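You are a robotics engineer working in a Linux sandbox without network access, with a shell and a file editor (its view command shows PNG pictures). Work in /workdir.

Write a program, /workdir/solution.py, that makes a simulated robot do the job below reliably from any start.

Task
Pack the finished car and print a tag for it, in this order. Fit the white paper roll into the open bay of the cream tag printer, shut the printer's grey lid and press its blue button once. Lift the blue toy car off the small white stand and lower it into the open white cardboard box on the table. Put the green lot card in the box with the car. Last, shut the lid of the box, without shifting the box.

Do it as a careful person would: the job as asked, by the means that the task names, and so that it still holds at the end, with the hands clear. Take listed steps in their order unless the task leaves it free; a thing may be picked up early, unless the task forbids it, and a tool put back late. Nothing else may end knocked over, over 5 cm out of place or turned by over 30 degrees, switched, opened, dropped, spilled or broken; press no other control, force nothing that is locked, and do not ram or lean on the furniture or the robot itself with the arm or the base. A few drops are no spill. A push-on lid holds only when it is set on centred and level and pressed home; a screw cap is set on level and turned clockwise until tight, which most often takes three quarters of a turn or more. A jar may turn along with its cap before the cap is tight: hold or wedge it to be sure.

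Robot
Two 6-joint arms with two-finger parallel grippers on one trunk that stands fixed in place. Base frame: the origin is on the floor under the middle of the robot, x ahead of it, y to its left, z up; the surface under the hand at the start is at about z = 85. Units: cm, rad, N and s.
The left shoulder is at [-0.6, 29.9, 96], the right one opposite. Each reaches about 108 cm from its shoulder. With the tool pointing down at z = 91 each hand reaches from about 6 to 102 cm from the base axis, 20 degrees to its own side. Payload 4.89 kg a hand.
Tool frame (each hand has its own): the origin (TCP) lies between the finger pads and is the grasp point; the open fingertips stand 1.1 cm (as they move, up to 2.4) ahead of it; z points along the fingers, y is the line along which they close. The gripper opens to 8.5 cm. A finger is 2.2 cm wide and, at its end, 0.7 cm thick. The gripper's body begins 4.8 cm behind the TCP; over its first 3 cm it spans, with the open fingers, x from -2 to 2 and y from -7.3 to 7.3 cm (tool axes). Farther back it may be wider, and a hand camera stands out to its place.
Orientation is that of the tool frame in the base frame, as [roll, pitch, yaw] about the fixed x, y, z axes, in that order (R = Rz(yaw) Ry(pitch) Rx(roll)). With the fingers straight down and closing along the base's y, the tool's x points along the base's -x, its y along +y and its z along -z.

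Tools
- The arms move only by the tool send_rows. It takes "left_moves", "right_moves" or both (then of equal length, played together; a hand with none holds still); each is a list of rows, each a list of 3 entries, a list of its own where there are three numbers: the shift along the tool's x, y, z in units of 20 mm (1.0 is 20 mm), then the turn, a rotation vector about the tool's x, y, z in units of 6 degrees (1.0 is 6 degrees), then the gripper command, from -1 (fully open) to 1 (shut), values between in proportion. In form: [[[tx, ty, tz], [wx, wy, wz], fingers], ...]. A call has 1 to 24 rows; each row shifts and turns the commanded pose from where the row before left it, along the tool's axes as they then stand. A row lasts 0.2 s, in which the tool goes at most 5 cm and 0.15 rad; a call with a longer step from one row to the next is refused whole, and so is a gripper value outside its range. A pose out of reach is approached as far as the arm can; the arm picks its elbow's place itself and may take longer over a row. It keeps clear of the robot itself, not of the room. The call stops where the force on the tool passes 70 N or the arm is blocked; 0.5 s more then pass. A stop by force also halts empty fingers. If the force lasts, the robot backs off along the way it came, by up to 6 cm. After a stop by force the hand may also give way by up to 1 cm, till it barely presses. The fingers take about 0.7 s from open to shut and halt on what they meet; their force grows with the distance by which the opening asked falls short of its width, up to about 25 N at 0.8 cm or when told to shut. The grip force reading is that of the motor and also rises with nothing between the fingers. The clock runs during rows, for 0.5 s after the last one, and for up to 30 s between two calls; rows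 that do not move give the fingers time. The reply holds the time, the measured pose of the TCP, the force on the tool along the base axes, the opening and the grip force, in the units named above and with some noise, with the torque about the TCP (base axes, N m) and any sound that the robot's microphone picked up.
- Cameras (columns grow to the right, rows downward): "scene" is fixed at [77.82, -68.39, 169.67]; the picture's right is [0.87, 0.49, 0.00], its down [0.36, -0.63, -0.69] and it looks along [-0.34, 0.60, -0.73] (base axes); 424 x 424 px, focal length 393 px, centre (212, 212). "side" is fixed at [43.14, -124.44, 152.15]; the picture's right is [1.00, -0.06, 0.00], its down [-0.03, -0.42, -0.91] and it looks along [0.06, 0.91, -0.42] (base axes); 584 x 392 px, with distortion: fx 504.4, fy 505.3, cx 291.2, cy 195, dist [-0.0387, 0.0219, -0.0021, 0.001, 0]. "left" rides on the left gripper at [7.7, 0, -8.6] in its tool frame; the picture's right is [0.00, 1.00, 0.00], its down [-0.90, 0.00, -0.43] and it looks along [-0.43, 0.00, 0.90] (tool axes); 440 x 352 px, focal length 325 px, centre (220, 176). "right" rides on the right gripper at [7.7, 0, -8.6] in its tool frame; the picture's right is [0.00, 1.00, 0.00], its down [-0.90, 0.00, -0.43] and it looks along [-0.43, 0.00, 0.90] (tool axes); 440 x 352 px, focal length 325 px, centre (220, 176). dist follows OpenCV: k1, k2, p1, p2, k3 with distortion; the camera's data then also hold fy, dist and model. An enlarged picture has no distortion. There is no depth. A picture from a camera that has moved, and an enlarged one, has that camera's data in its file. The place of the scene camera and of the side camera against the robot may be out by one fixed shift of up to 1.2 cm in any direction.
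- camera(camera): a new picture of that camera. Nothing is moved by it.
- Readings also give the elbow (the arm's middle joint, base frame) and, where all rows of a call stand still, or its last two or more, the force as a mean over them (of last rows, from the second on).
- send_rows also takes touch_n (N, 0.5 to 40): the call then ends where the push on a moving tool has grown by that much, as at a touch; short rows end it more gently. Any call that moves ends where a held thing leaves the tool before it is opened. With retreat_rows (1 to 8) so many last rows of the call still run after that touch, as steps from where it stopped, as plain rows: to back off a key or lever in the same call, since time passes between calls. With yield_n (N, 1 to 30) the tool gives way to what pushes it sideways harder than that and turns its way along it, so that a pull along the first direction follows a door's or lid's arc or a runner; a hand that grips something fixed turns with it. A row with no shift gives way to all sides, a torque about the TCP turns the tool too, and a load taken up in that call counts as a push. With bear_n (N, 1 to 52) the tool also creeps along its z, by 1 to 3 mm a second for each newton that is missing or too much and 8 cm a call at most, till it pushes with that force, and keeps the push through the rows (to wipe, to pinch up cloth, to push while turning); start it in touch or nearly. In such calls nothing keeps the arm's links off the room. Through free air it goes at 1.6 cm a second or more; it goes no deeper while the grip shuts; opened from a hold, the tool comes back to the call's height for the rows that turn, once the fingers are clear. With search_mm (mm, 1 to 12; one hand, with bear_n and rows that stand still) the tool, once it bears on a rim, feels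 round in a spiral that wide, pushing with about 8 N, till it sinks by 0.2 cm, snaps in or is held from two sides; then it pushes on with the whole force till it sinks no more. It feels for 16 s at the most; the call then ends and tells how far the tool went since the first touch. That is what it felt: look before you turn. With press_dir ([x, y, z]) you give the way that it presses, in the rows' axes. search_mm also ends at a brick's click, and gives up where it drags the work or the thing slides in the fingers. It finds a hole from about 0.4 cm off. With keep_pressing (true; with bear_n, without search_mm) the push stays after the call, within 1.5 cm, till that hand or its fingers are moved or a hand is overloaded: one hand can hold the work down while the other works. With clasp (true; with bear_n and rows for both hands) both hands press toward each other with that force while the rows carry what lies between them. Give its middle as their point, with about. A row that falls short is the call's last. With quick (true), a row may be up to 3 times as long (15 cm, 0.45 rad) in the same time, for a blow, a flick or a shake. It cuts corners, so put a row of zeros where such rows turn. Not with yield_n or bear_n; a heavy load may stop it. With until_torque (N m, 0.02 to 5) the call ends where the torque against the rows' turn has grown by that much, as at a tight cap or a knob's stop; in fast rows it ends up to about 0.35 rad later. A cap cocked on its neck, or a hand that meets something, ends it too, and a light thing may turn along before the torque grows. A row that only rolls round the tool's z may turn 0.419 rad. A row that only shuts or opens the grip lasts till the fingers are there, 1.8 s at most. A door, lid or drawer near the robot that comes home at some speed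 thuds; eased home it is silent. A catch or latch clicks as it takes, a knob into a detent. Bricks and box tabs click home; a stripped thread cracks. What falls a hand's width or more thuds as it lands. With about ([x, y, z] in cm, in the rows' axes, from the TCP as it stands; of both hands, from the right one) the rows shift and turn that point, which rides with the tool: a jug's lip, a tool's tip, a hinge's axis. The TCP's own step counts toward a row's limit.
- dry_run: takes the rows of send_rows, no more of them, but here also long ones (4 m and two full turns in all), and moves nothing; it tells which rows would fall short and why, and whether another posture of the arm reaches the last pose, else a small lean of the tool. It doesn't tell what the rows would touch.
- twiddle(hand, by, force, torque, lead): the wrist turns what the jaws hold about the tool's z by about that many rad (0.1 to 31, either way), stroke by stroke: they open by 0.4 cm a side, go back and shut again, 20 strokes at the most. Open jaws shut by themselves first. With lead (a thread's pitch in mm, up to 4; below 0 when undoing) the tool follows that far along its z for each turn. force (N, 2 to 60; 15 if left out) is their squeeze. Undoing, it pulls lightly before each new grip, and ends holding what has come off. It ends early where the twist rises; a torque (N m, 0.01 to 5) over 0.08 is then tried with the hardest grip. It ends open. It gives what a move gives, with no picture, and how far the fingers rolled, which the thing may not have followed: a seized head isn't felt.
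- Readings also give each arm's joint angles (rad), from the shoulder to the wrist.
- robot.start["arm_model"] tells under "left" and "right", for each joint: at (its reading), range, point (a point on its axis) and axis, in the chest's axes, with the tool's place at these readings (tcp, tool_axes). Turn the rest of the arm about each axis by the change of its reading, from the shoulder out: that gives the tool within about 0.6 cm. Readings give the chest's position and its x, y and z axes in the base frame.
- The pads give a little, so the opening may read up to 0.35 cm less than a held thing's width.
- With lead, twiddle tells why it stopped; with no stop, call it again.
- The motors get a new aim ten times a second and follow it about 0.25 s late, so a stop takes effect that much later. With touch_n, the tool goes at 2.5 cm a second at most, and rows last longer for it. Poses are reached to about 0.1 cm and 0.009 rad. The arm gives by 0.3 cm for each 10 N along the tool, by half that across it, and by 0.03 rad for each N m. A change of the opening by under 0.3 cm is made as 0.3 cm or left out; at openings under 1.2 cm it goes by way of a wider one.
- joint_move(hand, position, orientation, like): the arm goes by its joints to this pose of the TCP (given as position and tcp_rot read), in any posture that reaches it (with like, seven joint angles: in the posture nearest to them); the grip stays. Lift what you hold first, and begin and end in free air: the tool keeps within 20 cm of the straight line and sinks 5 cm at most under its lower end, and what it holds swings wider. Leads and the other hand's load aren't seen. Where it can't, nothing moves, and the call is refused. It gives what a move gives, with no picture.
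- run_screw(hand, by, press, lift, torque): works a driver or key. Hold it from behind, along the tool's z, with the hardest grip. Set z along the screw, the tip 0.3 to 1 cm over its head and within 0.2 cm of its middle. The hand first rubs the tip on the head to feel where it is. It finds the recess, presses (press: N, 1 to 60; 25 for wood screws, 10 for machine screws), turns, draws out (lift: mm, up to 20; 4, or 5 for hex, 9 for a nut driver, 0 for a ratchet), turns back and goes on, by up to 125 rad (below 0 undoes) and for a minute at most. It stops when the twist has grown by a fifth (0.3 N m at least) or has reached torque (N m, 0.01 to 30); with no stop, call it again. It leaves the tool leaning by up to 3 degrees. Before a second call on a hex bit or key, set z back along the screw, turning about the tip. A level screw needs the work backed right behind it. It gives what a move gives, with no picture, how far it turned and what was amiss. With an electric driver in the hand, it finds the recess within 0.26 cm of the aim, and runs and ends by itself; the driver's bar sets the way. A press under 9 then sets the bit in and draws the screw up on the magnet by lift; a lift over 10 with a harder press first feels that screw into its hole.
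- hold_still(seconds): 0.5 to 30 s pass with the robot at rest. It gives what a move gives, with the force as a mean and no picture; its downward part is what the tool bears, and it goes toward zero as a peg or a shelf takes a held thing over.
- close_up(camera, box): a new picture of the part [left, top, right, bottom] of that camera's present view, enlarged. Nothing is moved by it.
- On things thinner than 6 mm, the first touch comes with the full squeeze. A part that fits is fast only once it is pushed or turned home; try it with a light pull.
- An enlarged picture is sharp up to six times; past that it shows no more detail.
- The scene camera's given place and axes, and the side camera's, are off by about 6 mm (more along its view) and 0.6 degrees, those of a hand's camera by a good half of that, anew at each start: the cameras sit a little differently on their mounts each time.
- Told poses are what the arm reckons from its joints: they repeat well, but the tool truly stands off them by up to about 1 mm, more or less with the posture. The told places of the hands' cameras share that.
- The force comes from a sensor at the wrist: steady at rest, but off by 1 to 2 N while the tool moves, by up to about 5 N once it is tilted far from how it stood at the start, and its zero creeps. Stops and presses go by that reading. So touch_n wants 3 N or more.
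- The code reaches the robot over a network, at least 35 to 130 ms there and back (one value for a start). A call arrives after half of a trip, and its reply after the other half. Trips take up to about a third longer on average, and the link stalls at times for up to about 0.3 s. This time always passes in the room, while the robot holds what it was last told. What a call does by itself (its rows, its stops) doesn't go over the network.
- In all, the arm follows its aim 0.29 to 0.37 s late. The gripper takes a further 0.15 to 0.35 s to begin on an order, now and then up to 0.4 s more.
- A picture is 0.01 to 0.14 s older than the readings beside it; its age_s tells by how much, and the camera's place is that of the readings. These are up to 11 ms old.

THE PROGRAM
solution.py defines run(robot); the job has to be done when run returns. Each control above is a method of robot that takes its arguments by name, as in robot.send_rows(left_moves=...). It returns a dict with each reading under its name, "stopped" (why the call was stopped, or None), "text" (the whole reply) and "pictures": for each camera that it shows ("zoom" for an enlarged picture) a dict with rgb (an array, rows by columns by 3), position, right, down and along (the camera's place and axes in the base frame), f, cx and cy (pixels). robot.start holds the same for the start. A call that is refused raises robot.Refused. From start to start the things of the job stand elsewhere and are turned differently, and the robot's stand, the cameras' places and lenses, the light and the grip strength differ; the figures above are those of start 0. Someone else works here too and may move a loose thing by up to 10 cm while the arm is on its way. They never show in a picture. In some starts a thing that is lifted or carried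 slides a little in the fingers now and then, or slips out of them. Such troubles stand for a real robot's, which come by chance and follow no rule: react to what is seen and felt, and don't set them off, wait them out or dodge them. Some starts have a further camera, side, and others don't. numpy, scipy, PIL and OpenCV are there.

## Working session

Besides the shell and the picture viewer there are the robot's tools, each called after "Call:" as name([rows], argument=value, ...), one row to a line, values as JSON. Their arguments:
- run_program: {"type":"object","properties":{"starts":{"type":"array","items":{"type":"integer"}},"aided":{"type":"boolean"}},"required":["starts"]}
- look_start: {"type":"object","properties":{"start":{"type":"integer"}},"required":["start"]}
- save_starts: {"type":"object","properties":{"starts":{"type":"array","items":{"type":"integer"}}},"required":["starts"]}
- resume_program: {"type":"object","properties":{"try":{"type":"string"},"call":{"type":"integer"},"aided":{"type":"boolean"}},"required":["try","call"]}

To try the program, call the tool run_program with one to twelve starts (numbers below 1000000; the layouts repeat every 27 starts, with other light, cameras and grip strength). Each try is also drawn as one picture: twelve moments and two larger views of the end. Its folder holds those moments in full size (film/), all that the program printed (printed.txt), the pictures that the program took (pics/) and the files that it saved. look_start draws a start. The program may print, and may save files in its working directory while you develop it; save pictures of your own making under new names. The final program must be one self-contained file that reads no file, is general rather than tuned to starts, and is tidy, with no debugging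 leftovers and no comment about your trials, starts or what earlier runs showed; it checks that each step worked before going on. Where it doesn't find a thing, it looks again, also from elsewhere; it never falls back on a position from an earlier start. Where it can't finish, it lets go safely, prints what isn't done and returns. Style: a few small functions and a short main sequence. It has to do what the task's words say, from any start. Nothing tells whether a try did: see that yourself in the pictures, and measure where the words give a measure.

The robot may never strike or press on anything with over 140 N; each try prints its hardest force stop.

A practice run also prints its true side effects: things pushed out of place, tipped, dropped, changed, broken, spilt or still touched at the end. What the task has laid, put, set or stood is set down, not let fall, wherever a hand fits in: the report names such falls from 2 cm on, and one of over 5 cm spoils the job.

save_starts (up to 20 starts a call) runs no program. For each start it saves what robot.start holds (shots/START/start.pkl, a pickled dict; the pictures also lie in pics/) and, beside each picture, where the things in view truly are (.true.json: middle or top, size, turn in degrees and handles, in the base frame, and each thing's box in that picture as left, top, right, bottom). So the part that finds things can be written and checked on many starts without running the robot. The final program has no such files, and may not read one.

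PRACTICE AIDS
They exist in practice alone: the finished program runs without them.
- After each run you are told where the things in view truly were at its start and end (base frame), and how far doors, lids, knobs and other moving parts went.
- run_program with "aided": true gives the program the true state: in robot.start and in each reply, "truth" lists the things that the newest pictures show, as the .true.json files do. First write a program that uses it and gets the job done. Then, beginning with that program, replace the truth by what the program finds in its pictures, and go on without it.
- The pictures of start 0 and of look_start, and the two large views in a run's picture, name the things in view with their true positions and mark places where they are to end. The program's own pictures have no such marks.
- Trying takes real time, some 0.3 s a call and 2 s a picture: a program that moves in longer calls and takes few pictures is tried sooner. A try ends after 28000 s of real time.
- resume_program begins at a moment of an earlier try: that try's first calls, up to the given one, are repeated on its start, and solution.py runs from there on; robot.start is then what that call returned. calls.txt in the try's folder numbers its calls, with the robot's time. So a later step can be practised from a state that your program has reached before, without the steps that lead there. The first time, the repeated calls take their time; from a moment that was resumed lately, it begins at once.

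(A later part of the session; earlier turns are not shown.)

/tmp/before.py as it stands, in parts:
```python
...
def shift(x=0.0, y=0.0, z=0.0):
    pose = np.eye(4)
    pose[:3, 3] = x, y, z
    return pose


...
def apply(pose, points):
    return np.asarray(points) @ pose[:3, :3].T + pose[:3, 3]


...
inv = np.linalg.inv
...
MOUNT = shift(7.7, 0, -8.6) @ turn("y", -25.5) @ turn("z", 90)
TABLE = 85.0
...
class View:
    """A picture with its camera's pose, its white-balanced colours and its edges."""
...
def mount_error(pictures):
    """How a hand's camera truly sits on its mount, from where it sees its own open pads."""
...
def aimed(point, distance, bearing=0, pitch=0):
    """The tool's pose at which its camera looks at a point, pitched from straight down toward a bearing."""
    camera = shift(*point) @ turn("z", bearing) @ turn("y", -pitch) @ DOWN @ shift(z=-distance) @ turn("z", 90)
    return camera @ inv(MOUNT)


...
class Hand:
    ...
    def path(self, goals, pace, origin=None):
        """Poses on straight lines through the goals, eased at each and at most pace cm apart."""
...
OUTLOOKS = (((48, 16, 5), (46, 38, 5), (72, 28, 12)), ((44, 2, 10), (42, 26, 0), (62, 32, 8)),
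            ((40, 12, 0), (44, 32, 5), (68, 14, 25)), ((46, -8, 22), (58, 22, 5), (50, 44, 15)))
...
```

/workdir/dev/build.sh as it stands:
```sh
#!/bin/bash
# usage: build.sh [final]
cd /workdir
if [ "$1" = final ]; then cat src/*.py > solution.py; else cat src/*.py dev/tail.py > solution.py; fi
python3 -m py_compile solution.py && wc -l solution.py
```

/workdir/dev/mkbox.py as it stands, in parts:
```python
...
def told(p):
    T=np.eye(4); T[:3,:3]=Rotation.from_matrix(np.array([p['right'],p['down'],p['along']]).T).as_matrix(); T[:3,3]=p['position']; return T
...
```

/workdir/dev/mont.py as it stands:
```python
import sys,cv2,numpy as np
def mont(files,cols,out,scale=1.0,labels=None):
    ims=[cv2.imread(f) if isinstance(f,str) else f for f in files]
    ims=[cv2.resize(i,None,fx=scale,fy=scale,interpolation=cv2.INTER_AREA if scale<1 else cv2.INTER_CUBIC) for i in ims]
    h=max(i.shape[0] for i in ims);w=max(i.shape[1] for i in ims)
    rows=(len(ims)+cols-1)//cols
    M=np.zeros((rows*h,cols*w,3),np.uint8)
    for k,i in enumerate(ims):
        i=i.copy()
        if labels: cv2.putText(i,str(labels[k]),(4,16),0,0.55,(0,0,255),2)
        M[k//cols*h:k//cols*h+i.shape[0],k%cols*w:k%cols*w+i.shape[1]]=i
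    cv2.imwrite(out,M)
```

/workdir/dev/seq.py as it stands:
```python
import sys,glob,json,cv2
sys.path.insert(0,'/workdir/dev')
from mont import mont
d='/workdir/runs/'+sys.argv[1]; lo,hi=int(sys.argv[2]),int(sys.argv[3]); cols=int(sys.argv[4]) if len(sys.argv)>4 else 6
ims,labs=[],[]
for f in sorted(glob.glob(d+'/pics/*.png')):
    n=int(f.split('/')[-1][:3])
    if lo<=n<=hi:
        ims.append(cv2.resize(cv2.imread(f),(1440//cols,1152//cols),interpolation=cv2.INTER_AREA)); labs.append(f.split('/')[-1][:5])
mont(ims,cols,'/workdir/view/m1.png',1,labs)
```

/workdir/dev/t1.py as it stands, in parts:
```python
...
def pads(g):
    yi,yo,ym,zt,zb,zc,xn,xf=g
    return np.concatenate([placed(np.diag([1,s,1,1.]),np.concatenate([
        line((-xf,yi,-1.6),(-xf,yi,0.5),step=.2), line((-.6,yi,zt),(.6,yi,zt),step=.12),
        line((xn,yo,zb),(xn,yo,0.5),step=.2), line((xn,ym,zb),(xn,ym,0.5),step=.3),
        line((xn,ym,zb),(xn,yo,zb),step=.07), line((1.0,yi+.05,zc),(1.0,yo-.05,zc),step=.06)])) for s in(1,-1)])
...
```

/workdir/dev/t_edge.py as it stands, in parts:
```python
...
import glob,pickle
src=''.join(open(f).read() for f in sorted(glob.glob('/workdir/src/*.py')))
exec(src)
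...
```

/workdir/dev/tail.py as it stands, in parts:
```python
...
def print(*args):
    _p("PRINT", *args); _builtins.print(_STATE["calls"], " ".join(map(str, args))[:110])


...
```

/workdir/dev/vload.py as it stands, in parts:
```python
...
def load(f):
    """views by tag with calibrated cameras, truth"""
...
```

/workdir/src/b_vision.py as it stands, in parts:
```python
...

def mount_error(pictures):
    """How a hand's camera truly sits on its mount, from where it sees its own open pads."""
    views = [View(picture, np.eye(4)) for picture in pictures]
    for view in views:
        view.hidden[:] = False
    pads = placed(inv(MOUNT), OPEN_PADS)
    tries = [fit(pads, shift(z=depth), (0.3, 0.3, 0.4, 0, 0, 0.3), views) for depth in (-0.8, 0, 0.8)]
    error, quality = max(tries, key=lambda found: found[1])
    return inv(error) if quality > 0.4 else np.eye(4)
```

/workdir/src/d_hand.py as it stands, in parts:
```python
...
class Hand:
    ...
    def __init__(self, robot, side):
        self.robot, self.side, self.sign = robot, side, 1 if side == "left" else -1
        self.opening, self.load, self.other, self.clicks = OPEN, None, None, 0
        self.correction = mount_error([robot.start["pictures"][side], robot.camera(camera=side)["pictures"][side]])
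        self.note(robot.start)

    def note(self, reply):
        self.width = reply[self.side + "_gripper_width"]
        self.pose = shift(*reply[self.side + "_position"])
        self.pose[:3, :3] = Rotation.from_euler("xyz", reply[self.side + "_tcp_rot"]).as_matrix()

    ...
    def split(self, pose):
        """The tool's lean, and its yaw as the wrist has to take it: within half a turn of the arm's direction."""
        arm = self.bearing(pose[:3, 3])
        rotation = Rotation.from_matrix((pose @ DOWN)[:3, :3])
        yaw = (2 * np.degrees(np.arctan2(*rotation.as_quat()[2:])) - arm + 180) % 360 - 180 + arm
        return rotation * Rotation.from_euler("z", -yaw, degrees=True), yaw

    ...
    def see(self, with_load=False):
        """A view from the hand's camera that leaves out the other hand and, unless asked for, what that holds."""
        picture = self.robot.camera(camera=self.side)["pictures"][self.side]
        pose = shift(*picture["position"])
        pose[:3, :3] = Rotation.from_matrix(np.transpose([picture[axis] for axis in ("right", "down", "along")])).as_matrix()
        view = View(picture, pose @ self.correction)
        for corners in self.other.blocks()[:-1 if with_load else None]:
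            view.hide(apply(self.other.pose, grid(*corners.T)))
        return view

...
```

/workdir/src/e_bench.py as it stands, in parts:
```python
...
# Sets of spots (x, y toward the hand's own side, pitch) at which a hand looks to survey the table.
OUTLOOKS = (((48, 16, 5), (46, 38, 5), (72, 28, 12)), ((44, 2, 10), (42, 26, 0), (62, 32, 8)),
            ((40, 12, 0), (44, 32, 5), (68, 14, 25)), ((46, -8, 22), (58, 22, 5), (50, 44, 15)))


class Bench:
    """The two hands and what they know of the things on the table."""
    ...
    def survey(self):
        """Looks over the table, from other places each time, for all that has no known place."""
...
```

```bash
cd /workdir && cat > dev/t_mount4.py <<'E'
import sys,re
exec(open('/workdir/dev/rl.py').read())
for run in ('052_start1014','052_start1004','045_start8','045_start16','046_start73'):
    P=pickle.load(open(f'/workdir/runs/{run}/pics.pkl','rb'))
    for side in ('left','right'):
        M=[]
        for p in P:
            if p['hand']!=side or 'pose' not in p: continue
            pic=p['pic']; told=shift(*pic['position']); told[:3,:3]=Rotation.from_matrix(np.transpose([pic[a] for a in ('right','down','along')])).as_matrix()
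            m=inv(MOUNT)@inv(p['hand_pose'])@told
            M.append([*m[:3,3],*Rotation.from_matrix(m[:3,:3]).as_rotvec(degrees=True)])
        M=np.array(M); print(run,side,len(M),np.median(M,0),M.std(0))
E
python3 dev/t_mount4.py
cat > dev/t_cover.py <<'E'
import sys
exec(open('/workdir/dev/rl.py').read())
def cover(sets,z):
    X,Y=np.meshgrid(np.arange(32,101,3.),np.arange(-64,91,3.),indexing='ij'); pts=np.stack([X,Y,0*X+z],-1)
    out=np.zeros(X.shape,int)
    for outlook in sets:
        seen=np.zeros(X.shape,bool)
        for sign in (1,-1):
            for x,y,pitch in outlook:
                cam=aimed((x,y*sign,TABLE),56,0,pitch)@MOUNT
                ok=np.ones(X.shape,bool)
                for d in ((6,0,0),(-6,0,0),(0,6,0),(0,-6,0)):
                    l=apply(inv(cam),pts+d); u=l[...,0]/l[...,2]*325+220; v=l[...,1]/l[...,2]*325+176
                    ok&=(u>0)&(u<440)&(v>0)&(v<352)&~((v>225)&(abs(u-220)>100))
                seen|=ok
        out+=seen
    print('    y:'+''.join(f'{int(y):<5d}' for y in Y[0,::5]))
    for x,row in zip(X[:,0],out): print(f'{x:5.0f} '+''.join('.123456'[c] for c in row))
if __name__=='__main__':
    cover(OUTLOOKS,91.4)
E
python3 dev/t_cover.py
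```

```text
052_start1014 left 23 [ 0.06 -0.03  0.93  0.05 -0.   -0.08] [0.06 0.04 0.04 0.04 0.03 0.03]
052_start1014 right 23 [-0.01  0.06  0.    0.01  0.02 -0.03] [0.03 0.03 0.01 0.03 0.04 0.04]
052_start1004 left 20 [ 0.    0.03  0.01  0.02 -0.02  0.04] [0.04 0.06 0.04 0.04 0.05 0.05]
052_start1004 right 16 [-0.01 -0.04 -0.02  0.07 -0.04  0.06] [0.02 0.02 0.01 0.04 0.04 0.03]
045_start8 left 16 [-0.05  0.02  0.23 -0.01  0.02 -0.06] [0.05 0.05 0.02 0.04 0.03 0.02]
045_start8 right 15 [ 0.02 -0.   -0.01 -0.02  0.03 -0.06] [0.02 0.02 0.02 0.03 0.04 0.04]
045_start16 left 28 [-0.07  0.03  0.01  0.    0.02  0.09] [0.08 0.05 0.02 0.06 0.04 0.04]
045_start16 right 27 [ 0.02 -0.01 -0.02 -0.04 -0.    0.06] [0.02 0.02 0.02 0.05 0.05 0.04]
046_start73 left 20 [-0.03 -0.02  0.    0.02  0.03 -0.03] [0.06 0.04 0.02 0.05 0.04 0.01]
046_start73 right 16 [ 0.01  0.06  0.02 -0.02  0.02 -0.06] [0.02 0.02 0.02 0.03 0.05 0.04]
    y:-64  -49  -34  -19  -4   11   26   41   56   71   86   
   32 223344444444444444444444444444444444444432211.......
   35 223344444444444444444444444444444444444433211.......
   38 223344444444444444444444444444444444444433221.......
   41 223344444444444444444444444444444444444433221.......
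   44 223444444444444444444444444444444444444443221.......
   47 2233334444444444444444444444444444444433322211......
   50 1122334444444444444444444444444444444433211111......
   53 ..2233334444444444444444444444444444333321..........
   56 ..2233334444444444444334444444444444333322..........
   59 ..1133334444444444444334444444444444333311..........
   62 ..1133334444444444444344444444444444333311..........
   65 ....223344444444334443444434444444443322............
   68 ...1223333334444333333333334444423333322............
   71 ...2222233334433333333333333344423332222............
   74 ...1111233333333332221122233343323331111............
   77 .......12223333333111..11133343322221...............
   80 ........1222233211111..1111123222211................
   83 ........1222233211111..1111123222221................
   86 .........111122211111..111112211111.................
   89 .........111122211111.1111112221111.................
   92 .........111122211111.1111112221111.................
   95 .........111122211111.1111112221111.................
   98 .............111111111111111111.....................
```

```bash
cd /workdir && python3 - <<'E'
import cv2,glob,sys,numpy as np
sys.path.insert(0,'dev')
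fs=['runs/051_start1025/pics/000_side.png','runs/047_start1021/pics/000_scene.png','runs/047_start1017/pics/000_scene.png','runs/051_start1025/pics/513_left.png']
ims=[cv2.imread(f) for f in fs]
ims=[cv2.resize(i,(int(i.shape[1]*520/i.shape[0]),520)) for i in ims]
w=max(ims[0].shape[1]+ims[1].shape[1],ims[2].shape[1]+ims[3].shape[1])
rows=[np.hstack(ims[:2]),np.hstack(ims[2:])]
cv2.imwrite('view/m1.png',np.vstack([np.pad(r,((0,0),(0,w-r.shape[1]),(0,0))) for r in rows]))
E
```

```text
(no output)
```

View /workdir/view/m1.png

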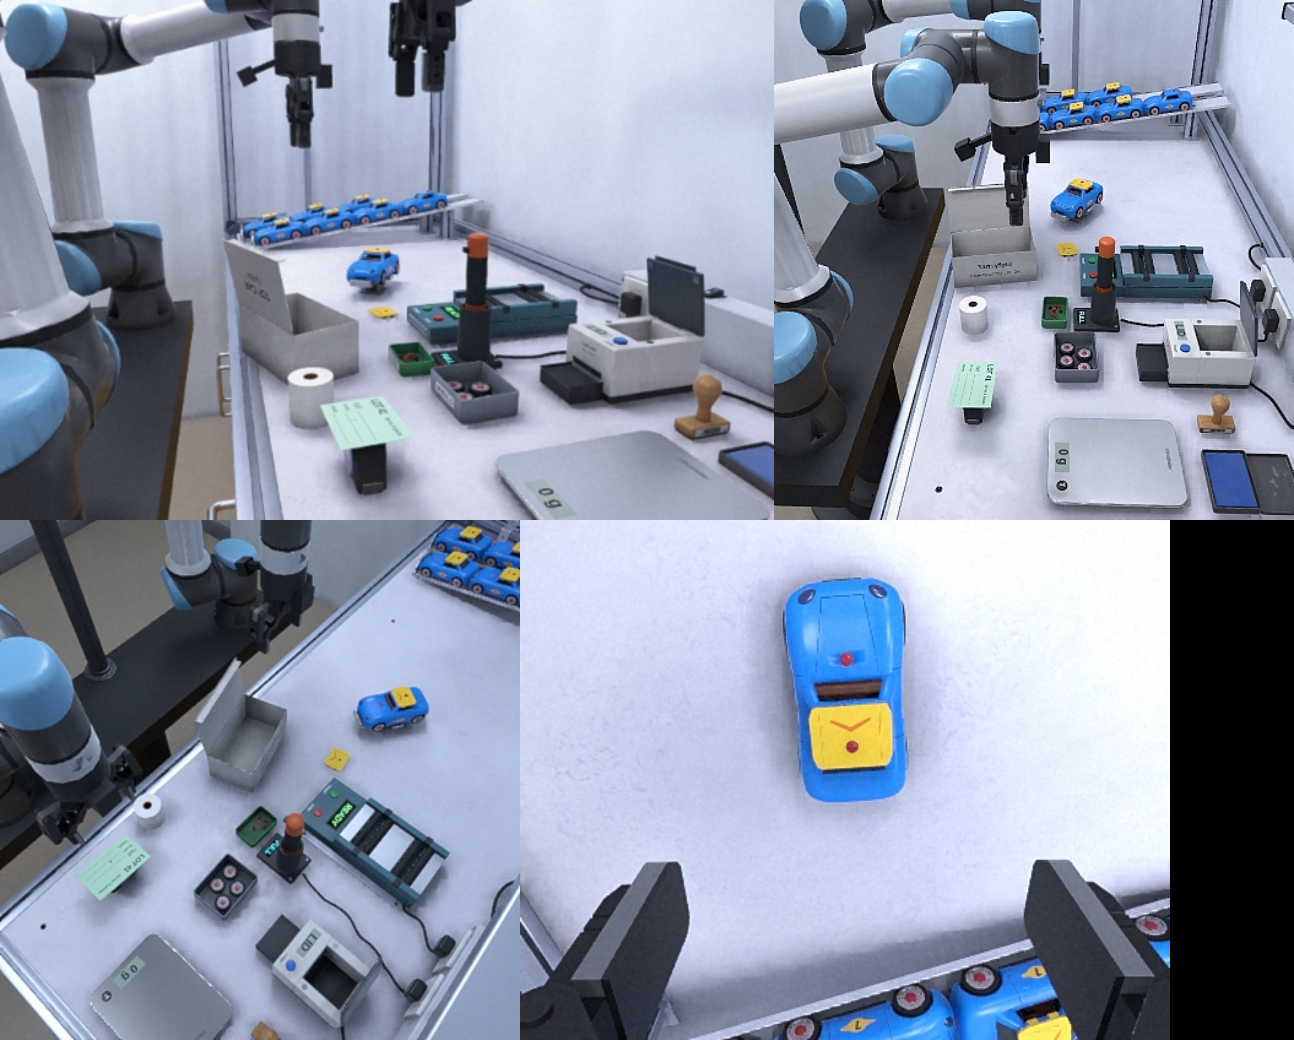

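```bash
cd /workdir && grep -l "slipped" runs/*/printed.txt | while read f; do echo "$f: $(grep -c 'car slipped' $f) car, $(grep -c 'roll slipped' $f) roll, $(grep -c 'card slipped' $f) card | $(tail -1 $f | cut -c1-70)"; done; ls runs | wc -l; python3 - <<'E'
import json,glob
seen={}
for f in glob.glob('/workdir/shots/*/pics/*.true.json'):
    t=json.load(open(f)); t=t if isinstance(t,list) else t['things']
    for a in t:
        c=a.get('centre',a.get('top'))
        if c[1]>60: seen.setdefault(a['name'],[]).append(c)
import numpy as np
for k,v in seen.items(): v=np.array(v); print(k,len(v),v.min(0),v.max(0))
E
```

```text
runs/017_start8/printed.txt: 0 car, 1 roll, 0 card | 167 Not done: fit the roll into the printer; shut the printer's lid; p
runs/018_start15/printed.txt: 0 car, 1 roll, 0 card | EXC 12 <run_path>.Mishap: the roll slipped out of the fingers
runs/018_start8/printed.txt: 0 car, 1 roll, 0 card | EXC 18 <run_path>.Mishap: the roll slipped out of the fingers
runs/024_start15/printed.txt: 1 car, 1 roll, 0 card | 352 Not done: shut the box
runs/025_start22/printed.txt: 0 car, 3 roll, 1 card | 378 Not done: put the card in the box; shut the box
runs/035_start11/printed.txt: 1 car, 0 roll, 0 card | 236 All done.
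runs/035_start23/printed.txt: 0 car, 1 roll, 0 card | 230 All done.
runs/036_start17/printed.txt: 1 car, 0 roll, 0 card | 495 Not done: put the card in the box; shut the box
runs/036_start22/printed.txt: 1 car, 2 roll, 0 card | 585 Not done: put the card in the box; shut the box
runs/040_start19/printed.txt: 0 car, 2 roll, 0 card | 617 All done.
runs/040_start20/printed.txt: 0 car, 0 roll, 1 card | 615 Not done: put the card in the box; shut the box
runs/041_start41/printed.txt: 1 car, 0 roll, 0 card | All done.
runs/043_start49/printed.txt: 0 car, 1 roll, 0 card | 225 All done.
runs/044_start68/printed.txt: 0 car, 0 roll, 1 card | 855 Not done: put the card in the box; shut the box
runs/047_start1007/printed.txt: 0 car, 1 roll, 0 card | All done.
runs/050_start1016/printed.txt: 0 car, 2 roll, 0 card | All done.
runs/051_start1025/printed.txt: 1 car, 0 roll, 0 card | All done.
213
```

```bash
cd /workdir && python3 - <<'E'
import re
def sub(f,a,b):
    s=open(f).read(); assert s.count(a)==1,(f,a,s.count(a)); open(f,'w').write(s.replace(a,b))
import glob
for f in glob.glob('src/*.py'):
    if 'def mount_error' in open(f).read(): V=f
sub(V,'''def mount_error(pictures):
    """How a hand's camera truly sits on its mount, from where it sees its own open pads."""
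''','''def camera_pose(picture):
    pose = shift(*picture["position"])
    pose[:3, :3] = Rotation.from_matrix(np.transpose([picture[axis] for axis in ("right", "down", "along")])).as_matrix()
    return pose


def true_mount(pictures):
    """Where a hand's camera truly sits on the tool, from how it sees its own open pads."""
''')
sub(V,'    return inv(error) if quality > 0.4 else np.eye(4)\n','    return MOUNT @ inv(error) if quality > 0.4 else MOUNT\n')
H='src/d_hand.py'
sub(H,'''        self.correction = mount_error([robot.start["pictures"][side], robot.camera(camera=side)["pictures"][side]])
        self.note(robot.start)
''','''        self.note(robot.start)
        pictures = [robot.start["pictures"][side], robot.camera(camera=side)["pictures"][side]]
        self.correction = inv(camera_pose(pictures[0])) @ self.pose @ true_mount(pictures)
''')
sub(H,'''        pose = shift(*picture["position"])
        pose[:3, :3] = Rotation.from_matrix(np.transpose([picture[axis] for axis in ("right", "down", "along")])).as_matrix()
        view = View(picture, pose @ self.correction)
''','''        view = View(picture, camera_pose(picture) @ self.correction)
''')
E
python3 - <<'E'
exec(open('/workdir/dev/t_cover.py').read().split("if __name__")[0])
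N=(((48, 16, 5), (46, 38, 5), (72, 28, 12)), ((44, 2, 10), (42, 26, 0), (62, 32, 8)), ((50, 56, 5), (70, 56, 10), (82, 40, 25)),
            ((40, 12, 0), (44, 32, 5), (68, 14, 25)), ((46, -8, 22), (58, 22, 5), (62, 50, 15)))
cover(N,91.4)
for o in N[2]+N[4]: print(o,aimed((o[0],o[1],TABLE),56,0,o[2])[:3,3])
E
```

```text
    y:-64  -49  -34  -19  -4   11   26   41   56   71   86   
   32 2233444444454444444444444444444454444444322111111...
   35 2233444444454444444444444444444454444444332111111...
   38 2233445555554444444444444444444455555544332211111...
   41 22334455555544444444444444444445555555443322111111..
   44 33455555555544444444444444444445555555555433222111..
   47 33444455555544444444444444444445555555444333222111..
   50 22334455555544444444444444444445555555443222222111..
   53 2233444455554444444444444444444455554444322222211...
   56 2233444455554444444443344444444455554444332222211...
   59 2233444455554444444443344444444455554444332222221...
   62 2233444455555555444443444444555555554444332222221...
   65 22223344555555553344434444355555555544332222111111..
   68 22233344444455553333333333355555344444332222111111..
   71 1123333343345544433333333334455533343333221111......
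   74 1122222343344444432221122234454433342222221111......
   77 112222234334444443111..111444544333432222211........
   80 112222223333344322111..111223433332322222211........
   83 122222223333343211111..111112333333322222211........
   86 122222222222232211111..111112222222222222211........
   89 111111111222122211111.1111112221222111111111........
   92 111111111222122211111.1111112221222111111111........
   95 .....1111222122211111.11111122222221111.............
   98 .....1111111.11111111111111111111111111.............
(50, 56, 5) [ 49.32  56.   130.03]
(70, 56, 10) [ 65.4  56.  129.8]
(82, 40, 25) [ 65.96  40.   127.09]
(46, -8, 22) [ 32.18  -8.   127.87]
(58, 22, 5) [ 57.32  22.   130.03]
(62, 50, 15) [ 53.51  50.   129.23]
```

```bash
cd /workdir && python3 - <<'E'
f='src/e_bench.py'; s=open(f).read()
a='''OUTLOOKS = (((48, 16, 5), (46, 38, 5), (72, 28, 12)), ((44, 2, 10), (42, 26, 0), (62, 32, 8)),
            ((40, 12, 0), (44, 32, 5), (68, 14, 25)), ((46, -8, 22), (58, 22, 5), (50, 44, 15)))
'''
b='''OUTLOOKS = (((48, 16, 5), (46, 38, 5), (72, 28, 12)), ((44, 2, 10), (42, 26, 0), (62, 32, 8)),
            ((50, 56, 5), (70, 56, 10), (82, 46, 25)), ((40, 12, 0), (44, 32, 5), (68, 14, 25)),
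            ((46, -8, 22), (58, 22, 5), (62, 50, 15)))
'''
assert a in s; open(f,'w').write(s.replace(a,b))
E
python3 - <<'E'
import json,glob
for n in range(27):
    for f in glob.glob(f'/workdir/shots/{n}/pics/*.true.json'):
        t=json.load(open(f)); t=t if isinstance(t,list) else t['things']
        c=[a['centre'] for a in t if a['name']=='lot card']
        if c: print(n,c[0],end='; '); break
E
dev/build.sh && cat >> solution.py <<'E'


def _run(robot):
    bench = Bench(robot)
    for _ in OUTLOOKS:
        for thing in bench.loose: thing.pose = None
        bench.survey()
E
```

```text
0 [39.0, -37.0, 91.7]; 1 [38.9, -37.0, 91.7]; 2 [44.0, -42.0, 91.7]; 3 [38.9, -32.0, 91.7]; 4 [39.0, -37.0, 91.7]; 5 [43.9, -37.0, 91.7]; 6 [44.0, -32.0, 91.7]; 7 [39.0, -37.0, 91.7]; 8 [38.9, -37.0, 91.7]; 9 [43.9, -32.0, 91.7]; 10 [43.9, -42.0, 91.7]; 11 [39.0, -37.0, 91.7]; 12 [44.0, -42.0, 91.7]; 13 [39.0, -42.0, 91.7]; 14 [39.0, -32.0, 91.7]; 15 [43.9, -32.0, 91.7]; 16 [38.9, -37.0, 91.7]; 17 [44.0, -37.0, 91.7]; 18 [43.9, -37.0, 91.7]; 19 [38.9, -37.0, 91.7]; 20 [39.0, -32.0, 91.7]; 21 [39.0, -42.0, 91.7]; 22 [39.0, -42.0, 91.7]; 23 [38.9, -37.0, 91.7]; 24 [39.0, -42.0, 91.7]; 25 [38.9, -32.0, 91.7]; 26 [39.0, -37.0, 91.7]; 1189 solution.py
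```

Call:
run_program(starts=[13,14,1014], aided=true)

```text
start 13: the program ran to its end; ended at 162 s after 102 calls; force stops 0; side effects: none; picture: runs/056_start13/film.png
truly, at the start (base frame, cm): tag roll middle [44.2, -6.0, 88.0], turned 7.0 degrees; printer lid middle [89.1, -30.5, 98.4], turned to 80.0 degrees (shut 0.0, open 105.0); print button middle [77.5, -33.9, 93.5], slid to -0.0 (shut 0.0, open 0.3); toy car middle [58.7, 29.2, 91.5], turned -35.0 degrees; toy box middle [38.5, 21.0, 89.3], turned 127.0 degrees; lot card middle [39.0, -42.0, 91.7], turned -90.0 degrees; box lid middle [33.2, 17.1, 99.8], turned to 100.0 degrees (shut 0.0, open 150.0); direction switch middle [61.6, -16.5, 103.9], slid to -0.5 (shut -0.5, open 0.5); cordless screwdriver middle [63.5, -16.5, 97.5], turned -90.0 degrees; bonnet screw middle [56.8, 26.5, 92.3], turned -35.0 degrees; car roof middle [56.0, 11.5, 85.3], turned -80.0 degrees; front right wheel middle [52.9, 27.3, 89.7], turned to 0.0 degrees (shut 0.0, open 360.0); start button middle [61.9, 1.5, 88.7], slid to -0.0 (shut 0.0, open 0.3); car roof middle [59.7, 30.6, 94.1], turned -35.0 degrees; roof screw middle [60.1, 31.2, 94.2], turned -35.0 degrees; stop button middle [61.9, -4.5, 88.7], slid to -0.0 (shut 0.0, open 0.3)
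truly, at the end (base frame, cm): tag roll middle [44.2, -6.0, 88.0], turned 7.0 degrees; printer lid middle [89.1, -30.5, 98.4], turned to 80.0 degrees (shut 0.0, open 105.0); print button middle [77.5, -33.9, 93.5], slid to -0.0 (shut 0.0, open 0.3); toy car middle [58.7, 29.2, 91.5], turned -35.0 degrees; toy box middle [38.5, 21.0, 89.3], turned 127.0 degrees; lot card middle [39.0, -42.0, 91.7], turned -90.0 degrees; box lid middle [33.2, 17.1, 99.8], turned to 100.0 degrees (shut 0.0, open 150.0); tape measure middle [39.0, -42.0, 88.3], turned -90.0 degrees; bench scale tare button middle [54.9, -59.0, 86.9], slid to -0.0 (shut 0.0, open 0.2); roof screw middle [60.1, 31.2, 94.2], turned -35.0 degrees; car roof middle [59.7, 30.6, 94.1], turned -35.0 degrees; rear right wheel middle [58.6, 35.5, 89.7], turned to 0.0 degrees (shut 0.0, open 360.0); bonnet screw middle [56.8, 26.5, 92.3], turned -35.0 degrees; bench scale middle [63.5, -53.5, 85.9], turned -90.0 degrees; front right wheel middle [52.9, 27.3, 89.7], turned to 0.0 degrees (shut 0.0, open 360.0); spare wheel middle [55.7, -30.3, 86.0], turned -47.0 degrees
truly, parts that move: printer lid turns from 0 (shut) to 105 (open) degrees: 80 at the start, 80 to 80 on the way, 80 at the end; print button slides from 0 (shut) to 3 (open) mm: -0 at the start, -0 to -0 on the way, -0 at the end; box lid turns from 0 (shut) to 150 (open) degrees: 100 at the start, 100 to 100 on the way, 100 at the end; direction switch slides from -5 (shut) to 5 (open) mm: -5 at the start, -5 to -5 on the way, -5 at the end; front right wheel turns from 0 (shut) to 360 (open) degrees: 0 at the start, 0 to 0 on the way, 0 at the end; start button slides from 0 (shut) to 3 (open) mm: -0 at the start, -0 to -0 on the way, -0 at the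 end; stop button slides from 0 (shut) to 3 (open) mm: -0 at the start, -0 to -0 on the way, -0 at the end; rear right wheel turns from 0 (shut) to 360 (open) degrees: 0 at the start, 0 to 0 on the way, 0 at the end

start 14: the program ran to its end; ended at 166 s after 102 calls; force stops 0; side effects: none; picture: runs/056_start14/film.png
truly, at the start (base frame, cm): tag roll middle [43.4, -4.2, 88.0], turned 14.0 degrees; printer roll bay top [84.4, -20.5, 86.4], turned -90.0 degrees; printer lid middle [89.1, -20.5, 98.4], turned to 80.0 degrees (shut 0.0, open 105.0); print button middle [77.5, -23.9, 93.5], slid to -0.0 (shut 0.0, open 0.3); toy car middle [58.7, 39.2, 91.5], turned -35.0 degrees; toy box middle [36.5, 18.6, 89.3], turned -94.0 degrees; lot card middle [39.0, -32.0, 91.7], turned -90.0 degrees; box lid middle [43.1, 18.2, 99.8], turned to 100.0 degrees (shut 0.0, open 150.0); direction switch middle [61.6, -6.5, 103.9], slid to -0.5 (shut -0.5, open 0.5); cordless screwdriver middle [63.5, -6.5, 97.5], turned -90.0 degrees; tape measure middle [39.0, -32.0, 88.3], turned -90.0 degrees; spare wheel middle [55.7, -20.3, 86.0], turned -47.0 degrees; spare wheel middle [59.1, -22.2, 86.0], turned -71.0 degrees; start button middle [61.9, 11.5, 88.7], slid to -0.0 (shut 0.0, open 0.3); parts tray middle [57.5, -19.5, 86.8], turned -88.0 degrees; spare wheel middle [55.8, -16.5, 86.0], turned -82.0 degrees
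truly, at the end (base frame, cm): tag roll middle [43.4, -4.2, 88.0], turned 14.0 degrees; printer roll bay top [84.4, -20.5, 86.4], turned -90.0 degrees; printer lid middle [89.1, -20.5, 98.4], turned to 80.0 degrees (shut 0.0, open 105.0); print button middle [77.5, -23.9, 93.5], slid to -0.0 (shut 0.0, open 0.3); toy car middle [58.7, 39.2, 91.5], turned -35.0 degrees; toy box middle [36.5, 18.6, 89.3], turned -94.0 degrees; lot card middle [39.0, -32.0, 91.7], turned -90.0 degrees; box lid middle [43.1, 18.2, 99.8], turned to 100.0 degrees (shut 0.0, open 150.0); car roof middle [59.7, 40.6, 94.1], turned -35.0 degrees; roof screw middle [60.1, 41.2, 94.2], turned -35.0 degrees; bonnet screw middle [56.8, 36.5, 92.3], turned -35.0 degrees; rear right wheel middle [58.6, 45.5, 89.7], turned to 0.0 degrees (shut 0.0, open 360.0); front right wheel middle [52.9, 37.3, 89.7], turned to 0.0 degrees (shut 0.0, open 360.0); bench scale tare button middle [54.9, -49.0, 86.9], slid to -0.0 (shut 0.0, open 0.2); tape measure middle [39.0, -32.0, 88.3], turned -90.0 degrees; rear left wheel middle [64.6, 41.3, 89.7], turned to 0.0 degrees (shut 0.0, open 360.0)
truly, parts that move: printer lid turns from 0 (shut) to 105 (open) degrees: 80 at the start, 80 to 80 on the way, 80 at the end; print button slides from 0 (shut) to 3 (open) mm: -0 at the start, -0 to -0 on the way, -0 at the end; box lid turns from 0 (shut) to 150 (open) degrees: 100 at the start, 100 to 100 on the way, 100 at the end; direction switch slides from -5 (shut) to 5 (open) mm: -5 at the start, -5 to -5 on the way, -5 at the end; start button slides from 0 (shut) to 3 (open) mm: -0 at the start, -0 to -0 on the way, -0 at the end; rear right wheel turns from 0 (shut) to 360 (open) degrees: 0 at the start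, 0 to 0 on the way, 0 at the end; front right wheel turns from 0 (shut) to 360 (open) degrees: 0 at the start, 0 to 0 on the way, 0 at the end; rear left wheel turns from 0 (shut) to 360 (open) degrees: 0 at the start, 0 to 0 on the way, 0 at the end

start 1014: the program ran to its end; ended at 79 s after 57 calls; force stops 0; side effects: none; picture: runs/056_start1014/film.png
truly, at the start (base frame, cm): tag roll middle [47.4, -8.5, 88.0], turned 156.0 degrees; printer lid middle [94.1, -20.5, 98.4], turned to 80.0 degrees (shut 0.0, open 105.0); print button middle [82.5, -23.9, 93.5], slid to -0.0 (shut 0.0, open 0.3); toy car middle [63.7, 39.2, 91.5], turned -35.0 degrees; toy box middle [46.4, 22.1, 89.3], turned -89.0 degrees; lot card middle [43.9, -32.0, 91.7], turned -90.0 degrees; box lid middle [53.0, 22.2, 99.8], turned to 100.0 degrees (shut 0.0, open 150.0); cordless screwdriver middle [68.5, -6.5, 97.5], turned -90.0 degrees; spare wheel middle [60.7, -20.3, 86.0], turned -47.0 degrees; spare wheel middle [60.8, -16.5, 86.0], turned -82.0 degrees; parts tray middle [62.5, -19.5, 86.8], turned -88.0 degrees; tape measure middle [44.0, -32.0, 88.3], turned -90.0 degrees; spare wheel middle [64.3, -18.1, 86.0], turned -58.0 degrees; spare wheel middle [64.1, -22.2, 86.0], turned -71.0 degrees; spare screw middle [58.0, -5.6, 85.8], turned -130.0 degrees; parts tray middle [58.2, -5.0, 86.2], turned -92.0 degrees
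truly, at the end (base frame, cm): tag roll middle [47.4, -8.5, 88.0], turned 156.0 degrees; printer lid middle [94.1, -20.5, 98.4], turned to 80.0 degrees (shut 0.0, open 105.0); print button middle [82.5, -23.9, 93.5], slid to -0.0 (shut 0.0, open 0.3); toy car middle [63.7, 39.2, 91.5], turned -35.0 degrees; toy box middle [46.4, 22.1, 89.3], turned -89.0 degrees; lot card middle [43.9, -32.0, 91.7], turned -90.0 degrees; box lid middle [53.0, 22.2, 99.8], turned to 100.0 degrees (shut 0.0, open 150.0); car roof middle [64.7, 40.6, 94.1], turned -35.0 degrees; roof screw middle [65.1, 41.2, 94.2], turned -35.0 degrees; bonnet screw middle [61.8, 36.5, 92.3], turned -35.0 degrees; front right wheel middle [57.9, 37.3, 89.7], turned to 0.0 degrees (shut 0.0, open 360.0); rear right wheel middle [63.6, 45.5, 89.7], turned to 0.0 degrees (shut 0.0, open 360.0); front left wheel middle [63.9, 33.1, 89.7], turned to 0.0 degrees (shut 0.0, open 360.0); rear left wheel middle [69.6, 41.3, 89.7], turned to 0.0 degrees (shut 0.0, open 360.0); bench scale tare button middle [59.9, -49.0, 86.9], slid to -0.0 (shut 0.0, open 0.2)
truly, parts that move: printer lid turns from 0 (shut) to 105 (open) degrees: 80 at the start, 80 to 80 on the way, 80 at the end; print button slides from 0 (shut) to 3 (open) mm: -0 at the start, -0 to -0 on the way, -0 at the end; box lid turns from 0 (shut) to 150 (open) degrees: 100 at the start, 100 to 100 on the way, 100 at the end; front left wheel turns from 0 (shut) to 360 (open) degrees: 0 at the start, 0 to 0 on the way, 0 at the end; rear left wheel turns from 0 (shut) to 360 (open) degrees: 0 at the start, 0 to 0 on the way, 0 at the end; direction switch slides from -5 (shut) to 5 (open) mm: -5 at the start, -5 to -5 on the way, -5 at the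 end; bench scale tare button slides from 0 (shut) to 2 (open) mm: -0 at the start, -0 to -0 on the way, -0 at the end; front right wheel turns from 0 (shut) to 360 (open) degrees: 0 at the start, 0 to 0 on the way, 0 at the end
EXC 57 <run_path>.Mishap: the right hand has no way to get there
```

```bash
cd /workdir && for s in 13 14 1014; do echo == $s; grep -E "find|DRY|SHORT" runs/056_start$s/log.txt | grep -v -E "screwdriver" | uniq | cut -c1-260; done; python3 dev/seq.py 056_start13 47 72 3
```

```text
== 13
[22] find roll q 0.77 at [44.23 -6.14 90.82] 0 err [ 0.03 -0.14 -0.18] 0.0
[22] find lying q 0.29 at [44.31 -6.07 87.87] -2 err [ 0.11 -0.08 -0.13] -8.7
[22] find printer q 0.72 at [ 77.41 -34.14  93.94] -0 err [-0.09 -0.24  0.04] -0.3
[22] find car q 0.75 at [59.63 30.52 94.22] 55 err [-0.26 -0.    0.02] -0.2
[22] find card q 0.81 at [ 38.97 -42.14  91.79] 90 err [ 0.14 -0.03  0.09] -0.3
[22] find box q 0.72 at [34.09 17.61 93.7 ] 126 err [-0.06 -0.03 -0.  ] -0.7
[22] find card q 0.81 at [ 38.97 -42.14  91.79] 90 err [ 0.14 -0.03  0.09] -0.3
[42] find roll q 0.77 at [44.2  -6.15 90.81] 0 err [ 0.   -0.15 -0.19] 0.0
[42] find lying q 0.25 at [44.11 -6.15 87.48] 12 err [-0.11 -0.14 -0.52] 5.5
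[42] find printer q 0.68 at [ 77.39 -34.19  94.1 ] -0 err [-0.11 -0.29  0.2 ] -0.3
[42] find car q 0.77 at [59.56 30.51 94.36] 55 err [-0.3   0.04  0.16] -0.2
[42] find card q 0.77 at [ 38.92 -42.19  91.66] 90 err [ 0.19 -0.08 -0.04] -0.3
[42] find box q 0.66 at [33.97 17.47 93.7 ] 127 err [-0.1   0.15 -0.  ] -0.3
[42] find card q 0.77 at [ 38.92 -42.19  91.66] 90 err [ 0.19 -0.08 -0.04] -0.3
[62] find roll q 0.07 at [100.6   30.89  94.54] 0 err [56.4  36.89  3.54] 0.0
[62] find lying q 0.45 at [ 39.61 -44.78  87.06] 91 err [ -9.29 -37.93  -0.94] 83.7
[62] find printer q 0.75 at [ 77.36 -34.23  94.04] -0 err [-0.14 -0.33  0.14] -0.2
[62] find car q 0.78 at [59.61 30.56 94.42] 55 err [-0.23  0.04  0.22] -0.3
[62] find card q 0.62 at [ 38.92 -42.22  91.69] 90 err [ 0.22 -0.08 -0.01] 0.2
[62] find box q 0.22 at [ 78.16 -36.56  93.7 ] -179 err [-69.84  -2.64  -0.  ] 54.5
[62] find card q 0.62 at [ 38.92 -42.22  91.69] 90 err [ 0.22 -0.08 -0.01] 0.2
[82] find roll q 0.76 at [44.19 -6.14 90.86] 0 err [-0.01 -0.14 -0.14] 0.0
[82] find lying q 0.31 at [44.4  -6.19 87.6 ] -8 err [ 0.17 -0.21 -0.4 ] -14.5
[82] find printer q 0.14 at [57.36 22.79 94.01] 52 err [-20.14  56.69   0.11] 52.2
[82] find car q 0.70 at [59.53 30.5  94.42] 55 err [-0.32  0.06  0.22] -0.1
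[82] find card q 0.80 at [ 38.95 -42.1   91.98] 90 err [ 0.1  -0.05  0.28] 0.1
[82] find box q 0.67 at [34.02 17.54 93.7 ] 126 err [-0.06  0.06 -0.  ] -0.6
[82] find card q 0.80 at [ 38.95 -42.1   91.98] 90 err [ 0.1  -0.05  0.28] 0.1
[102] find roll q 0.78 at [44.19 -6.13 90.96] 0 err [-0.01 -0.13 -0.04] 0.0
[102] find lying q 0.29 at [43.58 -6.18 87.81] -2 err [-0.64 -0.11 -0.19] -9.4
[102] find printer q 0.69 at [ 77.51 -34.14  93.74] -1 err [ 0.01 -0.24 -0.16] -0.8
[102] find car q 0.73 at [59.63 30.51 94.38] 55 err [-0.26 -0.01  0.18] 0.0
[102] find card q 0.74 at [ 38.95 -42.14  91.69] 90 err [ 0.14 -0.05 -0.01] 0.1
[102] find box q 0.64 at [33.97 17.52 93.7 ] 126 err [-0.05  0.11 -0.  ] -0.8
[102] find card q 0.74 at [ 38.95 -42.14  91.69] 90 err [ 0.14 -0.05 -0.01] 0.1
== 14
[22] find roll q 0.75 at [43.56 -4.17 90.93] 0 err [ 0.16  0.03 -0.07] 0.0
[22] find lying q 0.28 at [43.61 -4.11 87.75] 180 err [ 0.22  0.04 -0.25] -14.4
[22] find printer q 0.68 at [ 77.35 -24.02  94.24] -0 err [-0.15 -0.12  0.34] -0.3
[22] find car q 0.72 at [59.85 40.67 94.37] 55 err [-0.01 -0.1   0.17] 0.2
[22] find card q 0.65 at [ 39.06 -31.99  91.74] 90 err [-0.01  0.06  0.04] -0.3
[22] find box q 0.61 at [42.33 18.2  93.7 ] -94 err [-0.01  0.24 -0.  ] 0.2
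[22] find card q 0.65 at [ 39.06 -31.99  91.74] 90 err [-0.01  0.06  0.04] -0.3
[42] find roll q 0.77 at [43.56 -4.16 90.92] 0 err [ 0.16  0.04 -0.08] 0.0
[42] find lying q 0.33 at [43.41 -4.21 87.77] -162 err [ 0.   -0.01 -0.23] 3.6
[42] find printer q 0.74 at [ 77.54 -23.98  93.88] -0 err [ 0.04 -0.08 -0.02] -0.1
[42] find car q 0.74 at [59.84 40.68 94.24] 55 err [-0.   -0.08  0.04] 0.3
[42] find card q 0.77 at [ 39.02 -31.94  91.61] 90 err [-0.06  0.02 -0.09] -0.4
[42] find box q 0.57 at [42.32 18.25 93.7 ] -94 err [-0.06  0.23 -0.  ] 0.4
[42] find card q 0.77 at [ 39.02 -31.94  91.61] 90 err [-0.06  0.02 -0.09] -0.4
[57] SHORT ['right hand out of reach, approached as far as the arm can: row 7 (row 7: joint 3 at its end (1 is at the shoulder); short by 0.4 cm and 0.0 rad)']
[62] find roll q 0.41 at [ 86.88 -38.14 103.69] 0 err [ 43.48 -33.94  12.69] 0.0
[62] find lying q 0.44 at [ 79.89 -18.68  88.65] 179 err [ 31.91 -22.87   0.65] -14.7
[62] find printer q 0.74 at [ 77.35 -24.21  94.28] -0 err [-0.15 -0.31  0.38] -0.1
[62] find car q 0.74 at [59.97 40.62 94.2 ] 55 err [ 0.02 -0.23 -0.  ] -0.1
[62] find card q 0.77 at [ 39.14 -32.16  91.98] 90 err [0.16 0.14 0.28] 0.0
[62] find box q 0.44 at [ 31.99 -41.5   93.7 ] -90 err [60.27 -5.91 -0.  ] 3.9
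[62] find card q 0.77 at [ 39.14 -32.16  91.98] 90 err [0.16 0.14 0.28] 0.0
[82] find roll q 0.75 at [43.57 -4.2  90.9 ] 0 err [ 0.17 -0.   -0.1 ] 0.0
[82] find lying q 0.32 at [43.7  -4.22 87.67] 2 err [ 0.28 -0.09 -0.33] -11.8
[82] find printer q 0.68 at [ 77.11 -23.8   94.37] -0 err [-0.39  0.1   0.47] -0.4
[82] find car q 0.67 at [59.8  40.73 94.45] 55 err [ 0.02 -0.02  0.25] 0.3
[82] find card q 0.81 at [ 39.04 -31.99  91.71] 90 err [-0.01  0.04  0.01] 0.1
[82] find box q 0.59 at [42.27 18.23 93.7 ] -94 err [-0.03  0.18 -0.  ] 0.4
[82] find card q 0.81 at [ 39.04 -31.99  91.71] 90 err [-0.01  0.04  0.01] 0.1
[102] find roll q 0.71 at [43.57 -4.18 90.89] 0 err [ 0.17  0.02 -0.11] 0.0
[102] find lying q 0.27 at [43.55 -4.15 87.67] 165 err [ 0.16  0.01 -0.33] -29.3
[102] find printer q 0.65 at [ 77.3  -23.94  94.23] -0 err [-0.2  -0.04  0.33] -0.5
[102] find car q 0.74 at [59.93 40.75 94.33] 55 err [ 0.1  -0.12  0.13] 0.4
[102] find card q 0.64 at [ 39.09 -31.97  91.77] 90 err [-0.03  0.09  0.07] -0.1
[102] find box q 0.54 at [42.35 18.22 93.7 ] -94 err [-0.03  0.26 -0.  ] -0.0
[102] find card q 0.64 at [ 39.09 -31.97  91.77] 90 err [-0.03  0.09  0.07] -0.1
== 1014
[22] find roll q 0.76 at [47.3  -8.46 90.95] 0 err [-0.1   0.04 -0.05] 0.0
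[22] find lying q 0.31 at [47.53 -8.42 87.74] -177 err [-0.08 -0.13 -0.26] 27.3
[22] find printer q 0.71 at [ 82.21 -23.95  93.98] -0 err [-0.29 -0.05  0.08] -0.2
[22] find car q 0.74 at [64.73 40.64 94.1 ] 55 err [-0.1  -0.01 -0.1 ] 0.2
[22] find card q 0.77 at [ 43.8  -32.01  91.59] 90 err [ 0.01 -0.1  -0.11] -0.2
[22] find box q 0.57 at [52.17 22.17 93.7 ] -89 err [ 0.04  0.17 -0.  ] 0.0
[22] find card q 0.77 at [ 43.8  -32.01  91.59] 90 err [ 0.01 -0.1  -0.11] -0.2
[42] find roll q 0.75 at [47.3  -8.44 90.98] 0 err [-0.1   0.06 -0.02] 0.0
[42] find lying q 0.24 at [ 31.62 -42.77  86.67] -0 err [ 0.48 37.73 -1.33] 23.8
[42] find printer q 0.62 at [ 81.82 -24.01  94.52] -1 err [-0.68 -0.11  0.62] -0.9
[42] find car q 0.69 at [64.75 40.61 93.66] 55 err [-0.11 -0.05 -0.54] -0.0
[42] find card q 0.67 at [ 43.8  -31.92  91.68] 90 err [-0.08 -0.1  -0.02] -0.2
[42] find box q 0.66 at [52.12 22.2  93.7 ] -89 err [ 0.    0.12 -0.  ] 0.0
[42] find card q 0.67 at [ 43.8  -31.92  91.68] 90 err [-0.08 -0.1  -0.02] -0.2
[56] DRY right hand would fall short: row 2, 3 (row 2: joint 3 at its end (1 is at the shoulder); short by 0.5 cm and 0.0 rad; no clear posture reaches the last pose from here; it does with the tool turned by [0.0, -0.524, 0.0] rad about the base axes)
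[57] DRY right hand would fall short: row 5, 6 (row 5: joint 3 at its end (1 is at the shoulder); short by 0.7 cm and 0.017 rad; no clear posture reaches the last pose from here; it does with the tool turned by [0.262, -0.436, -0.105] rad about the base axes)
```

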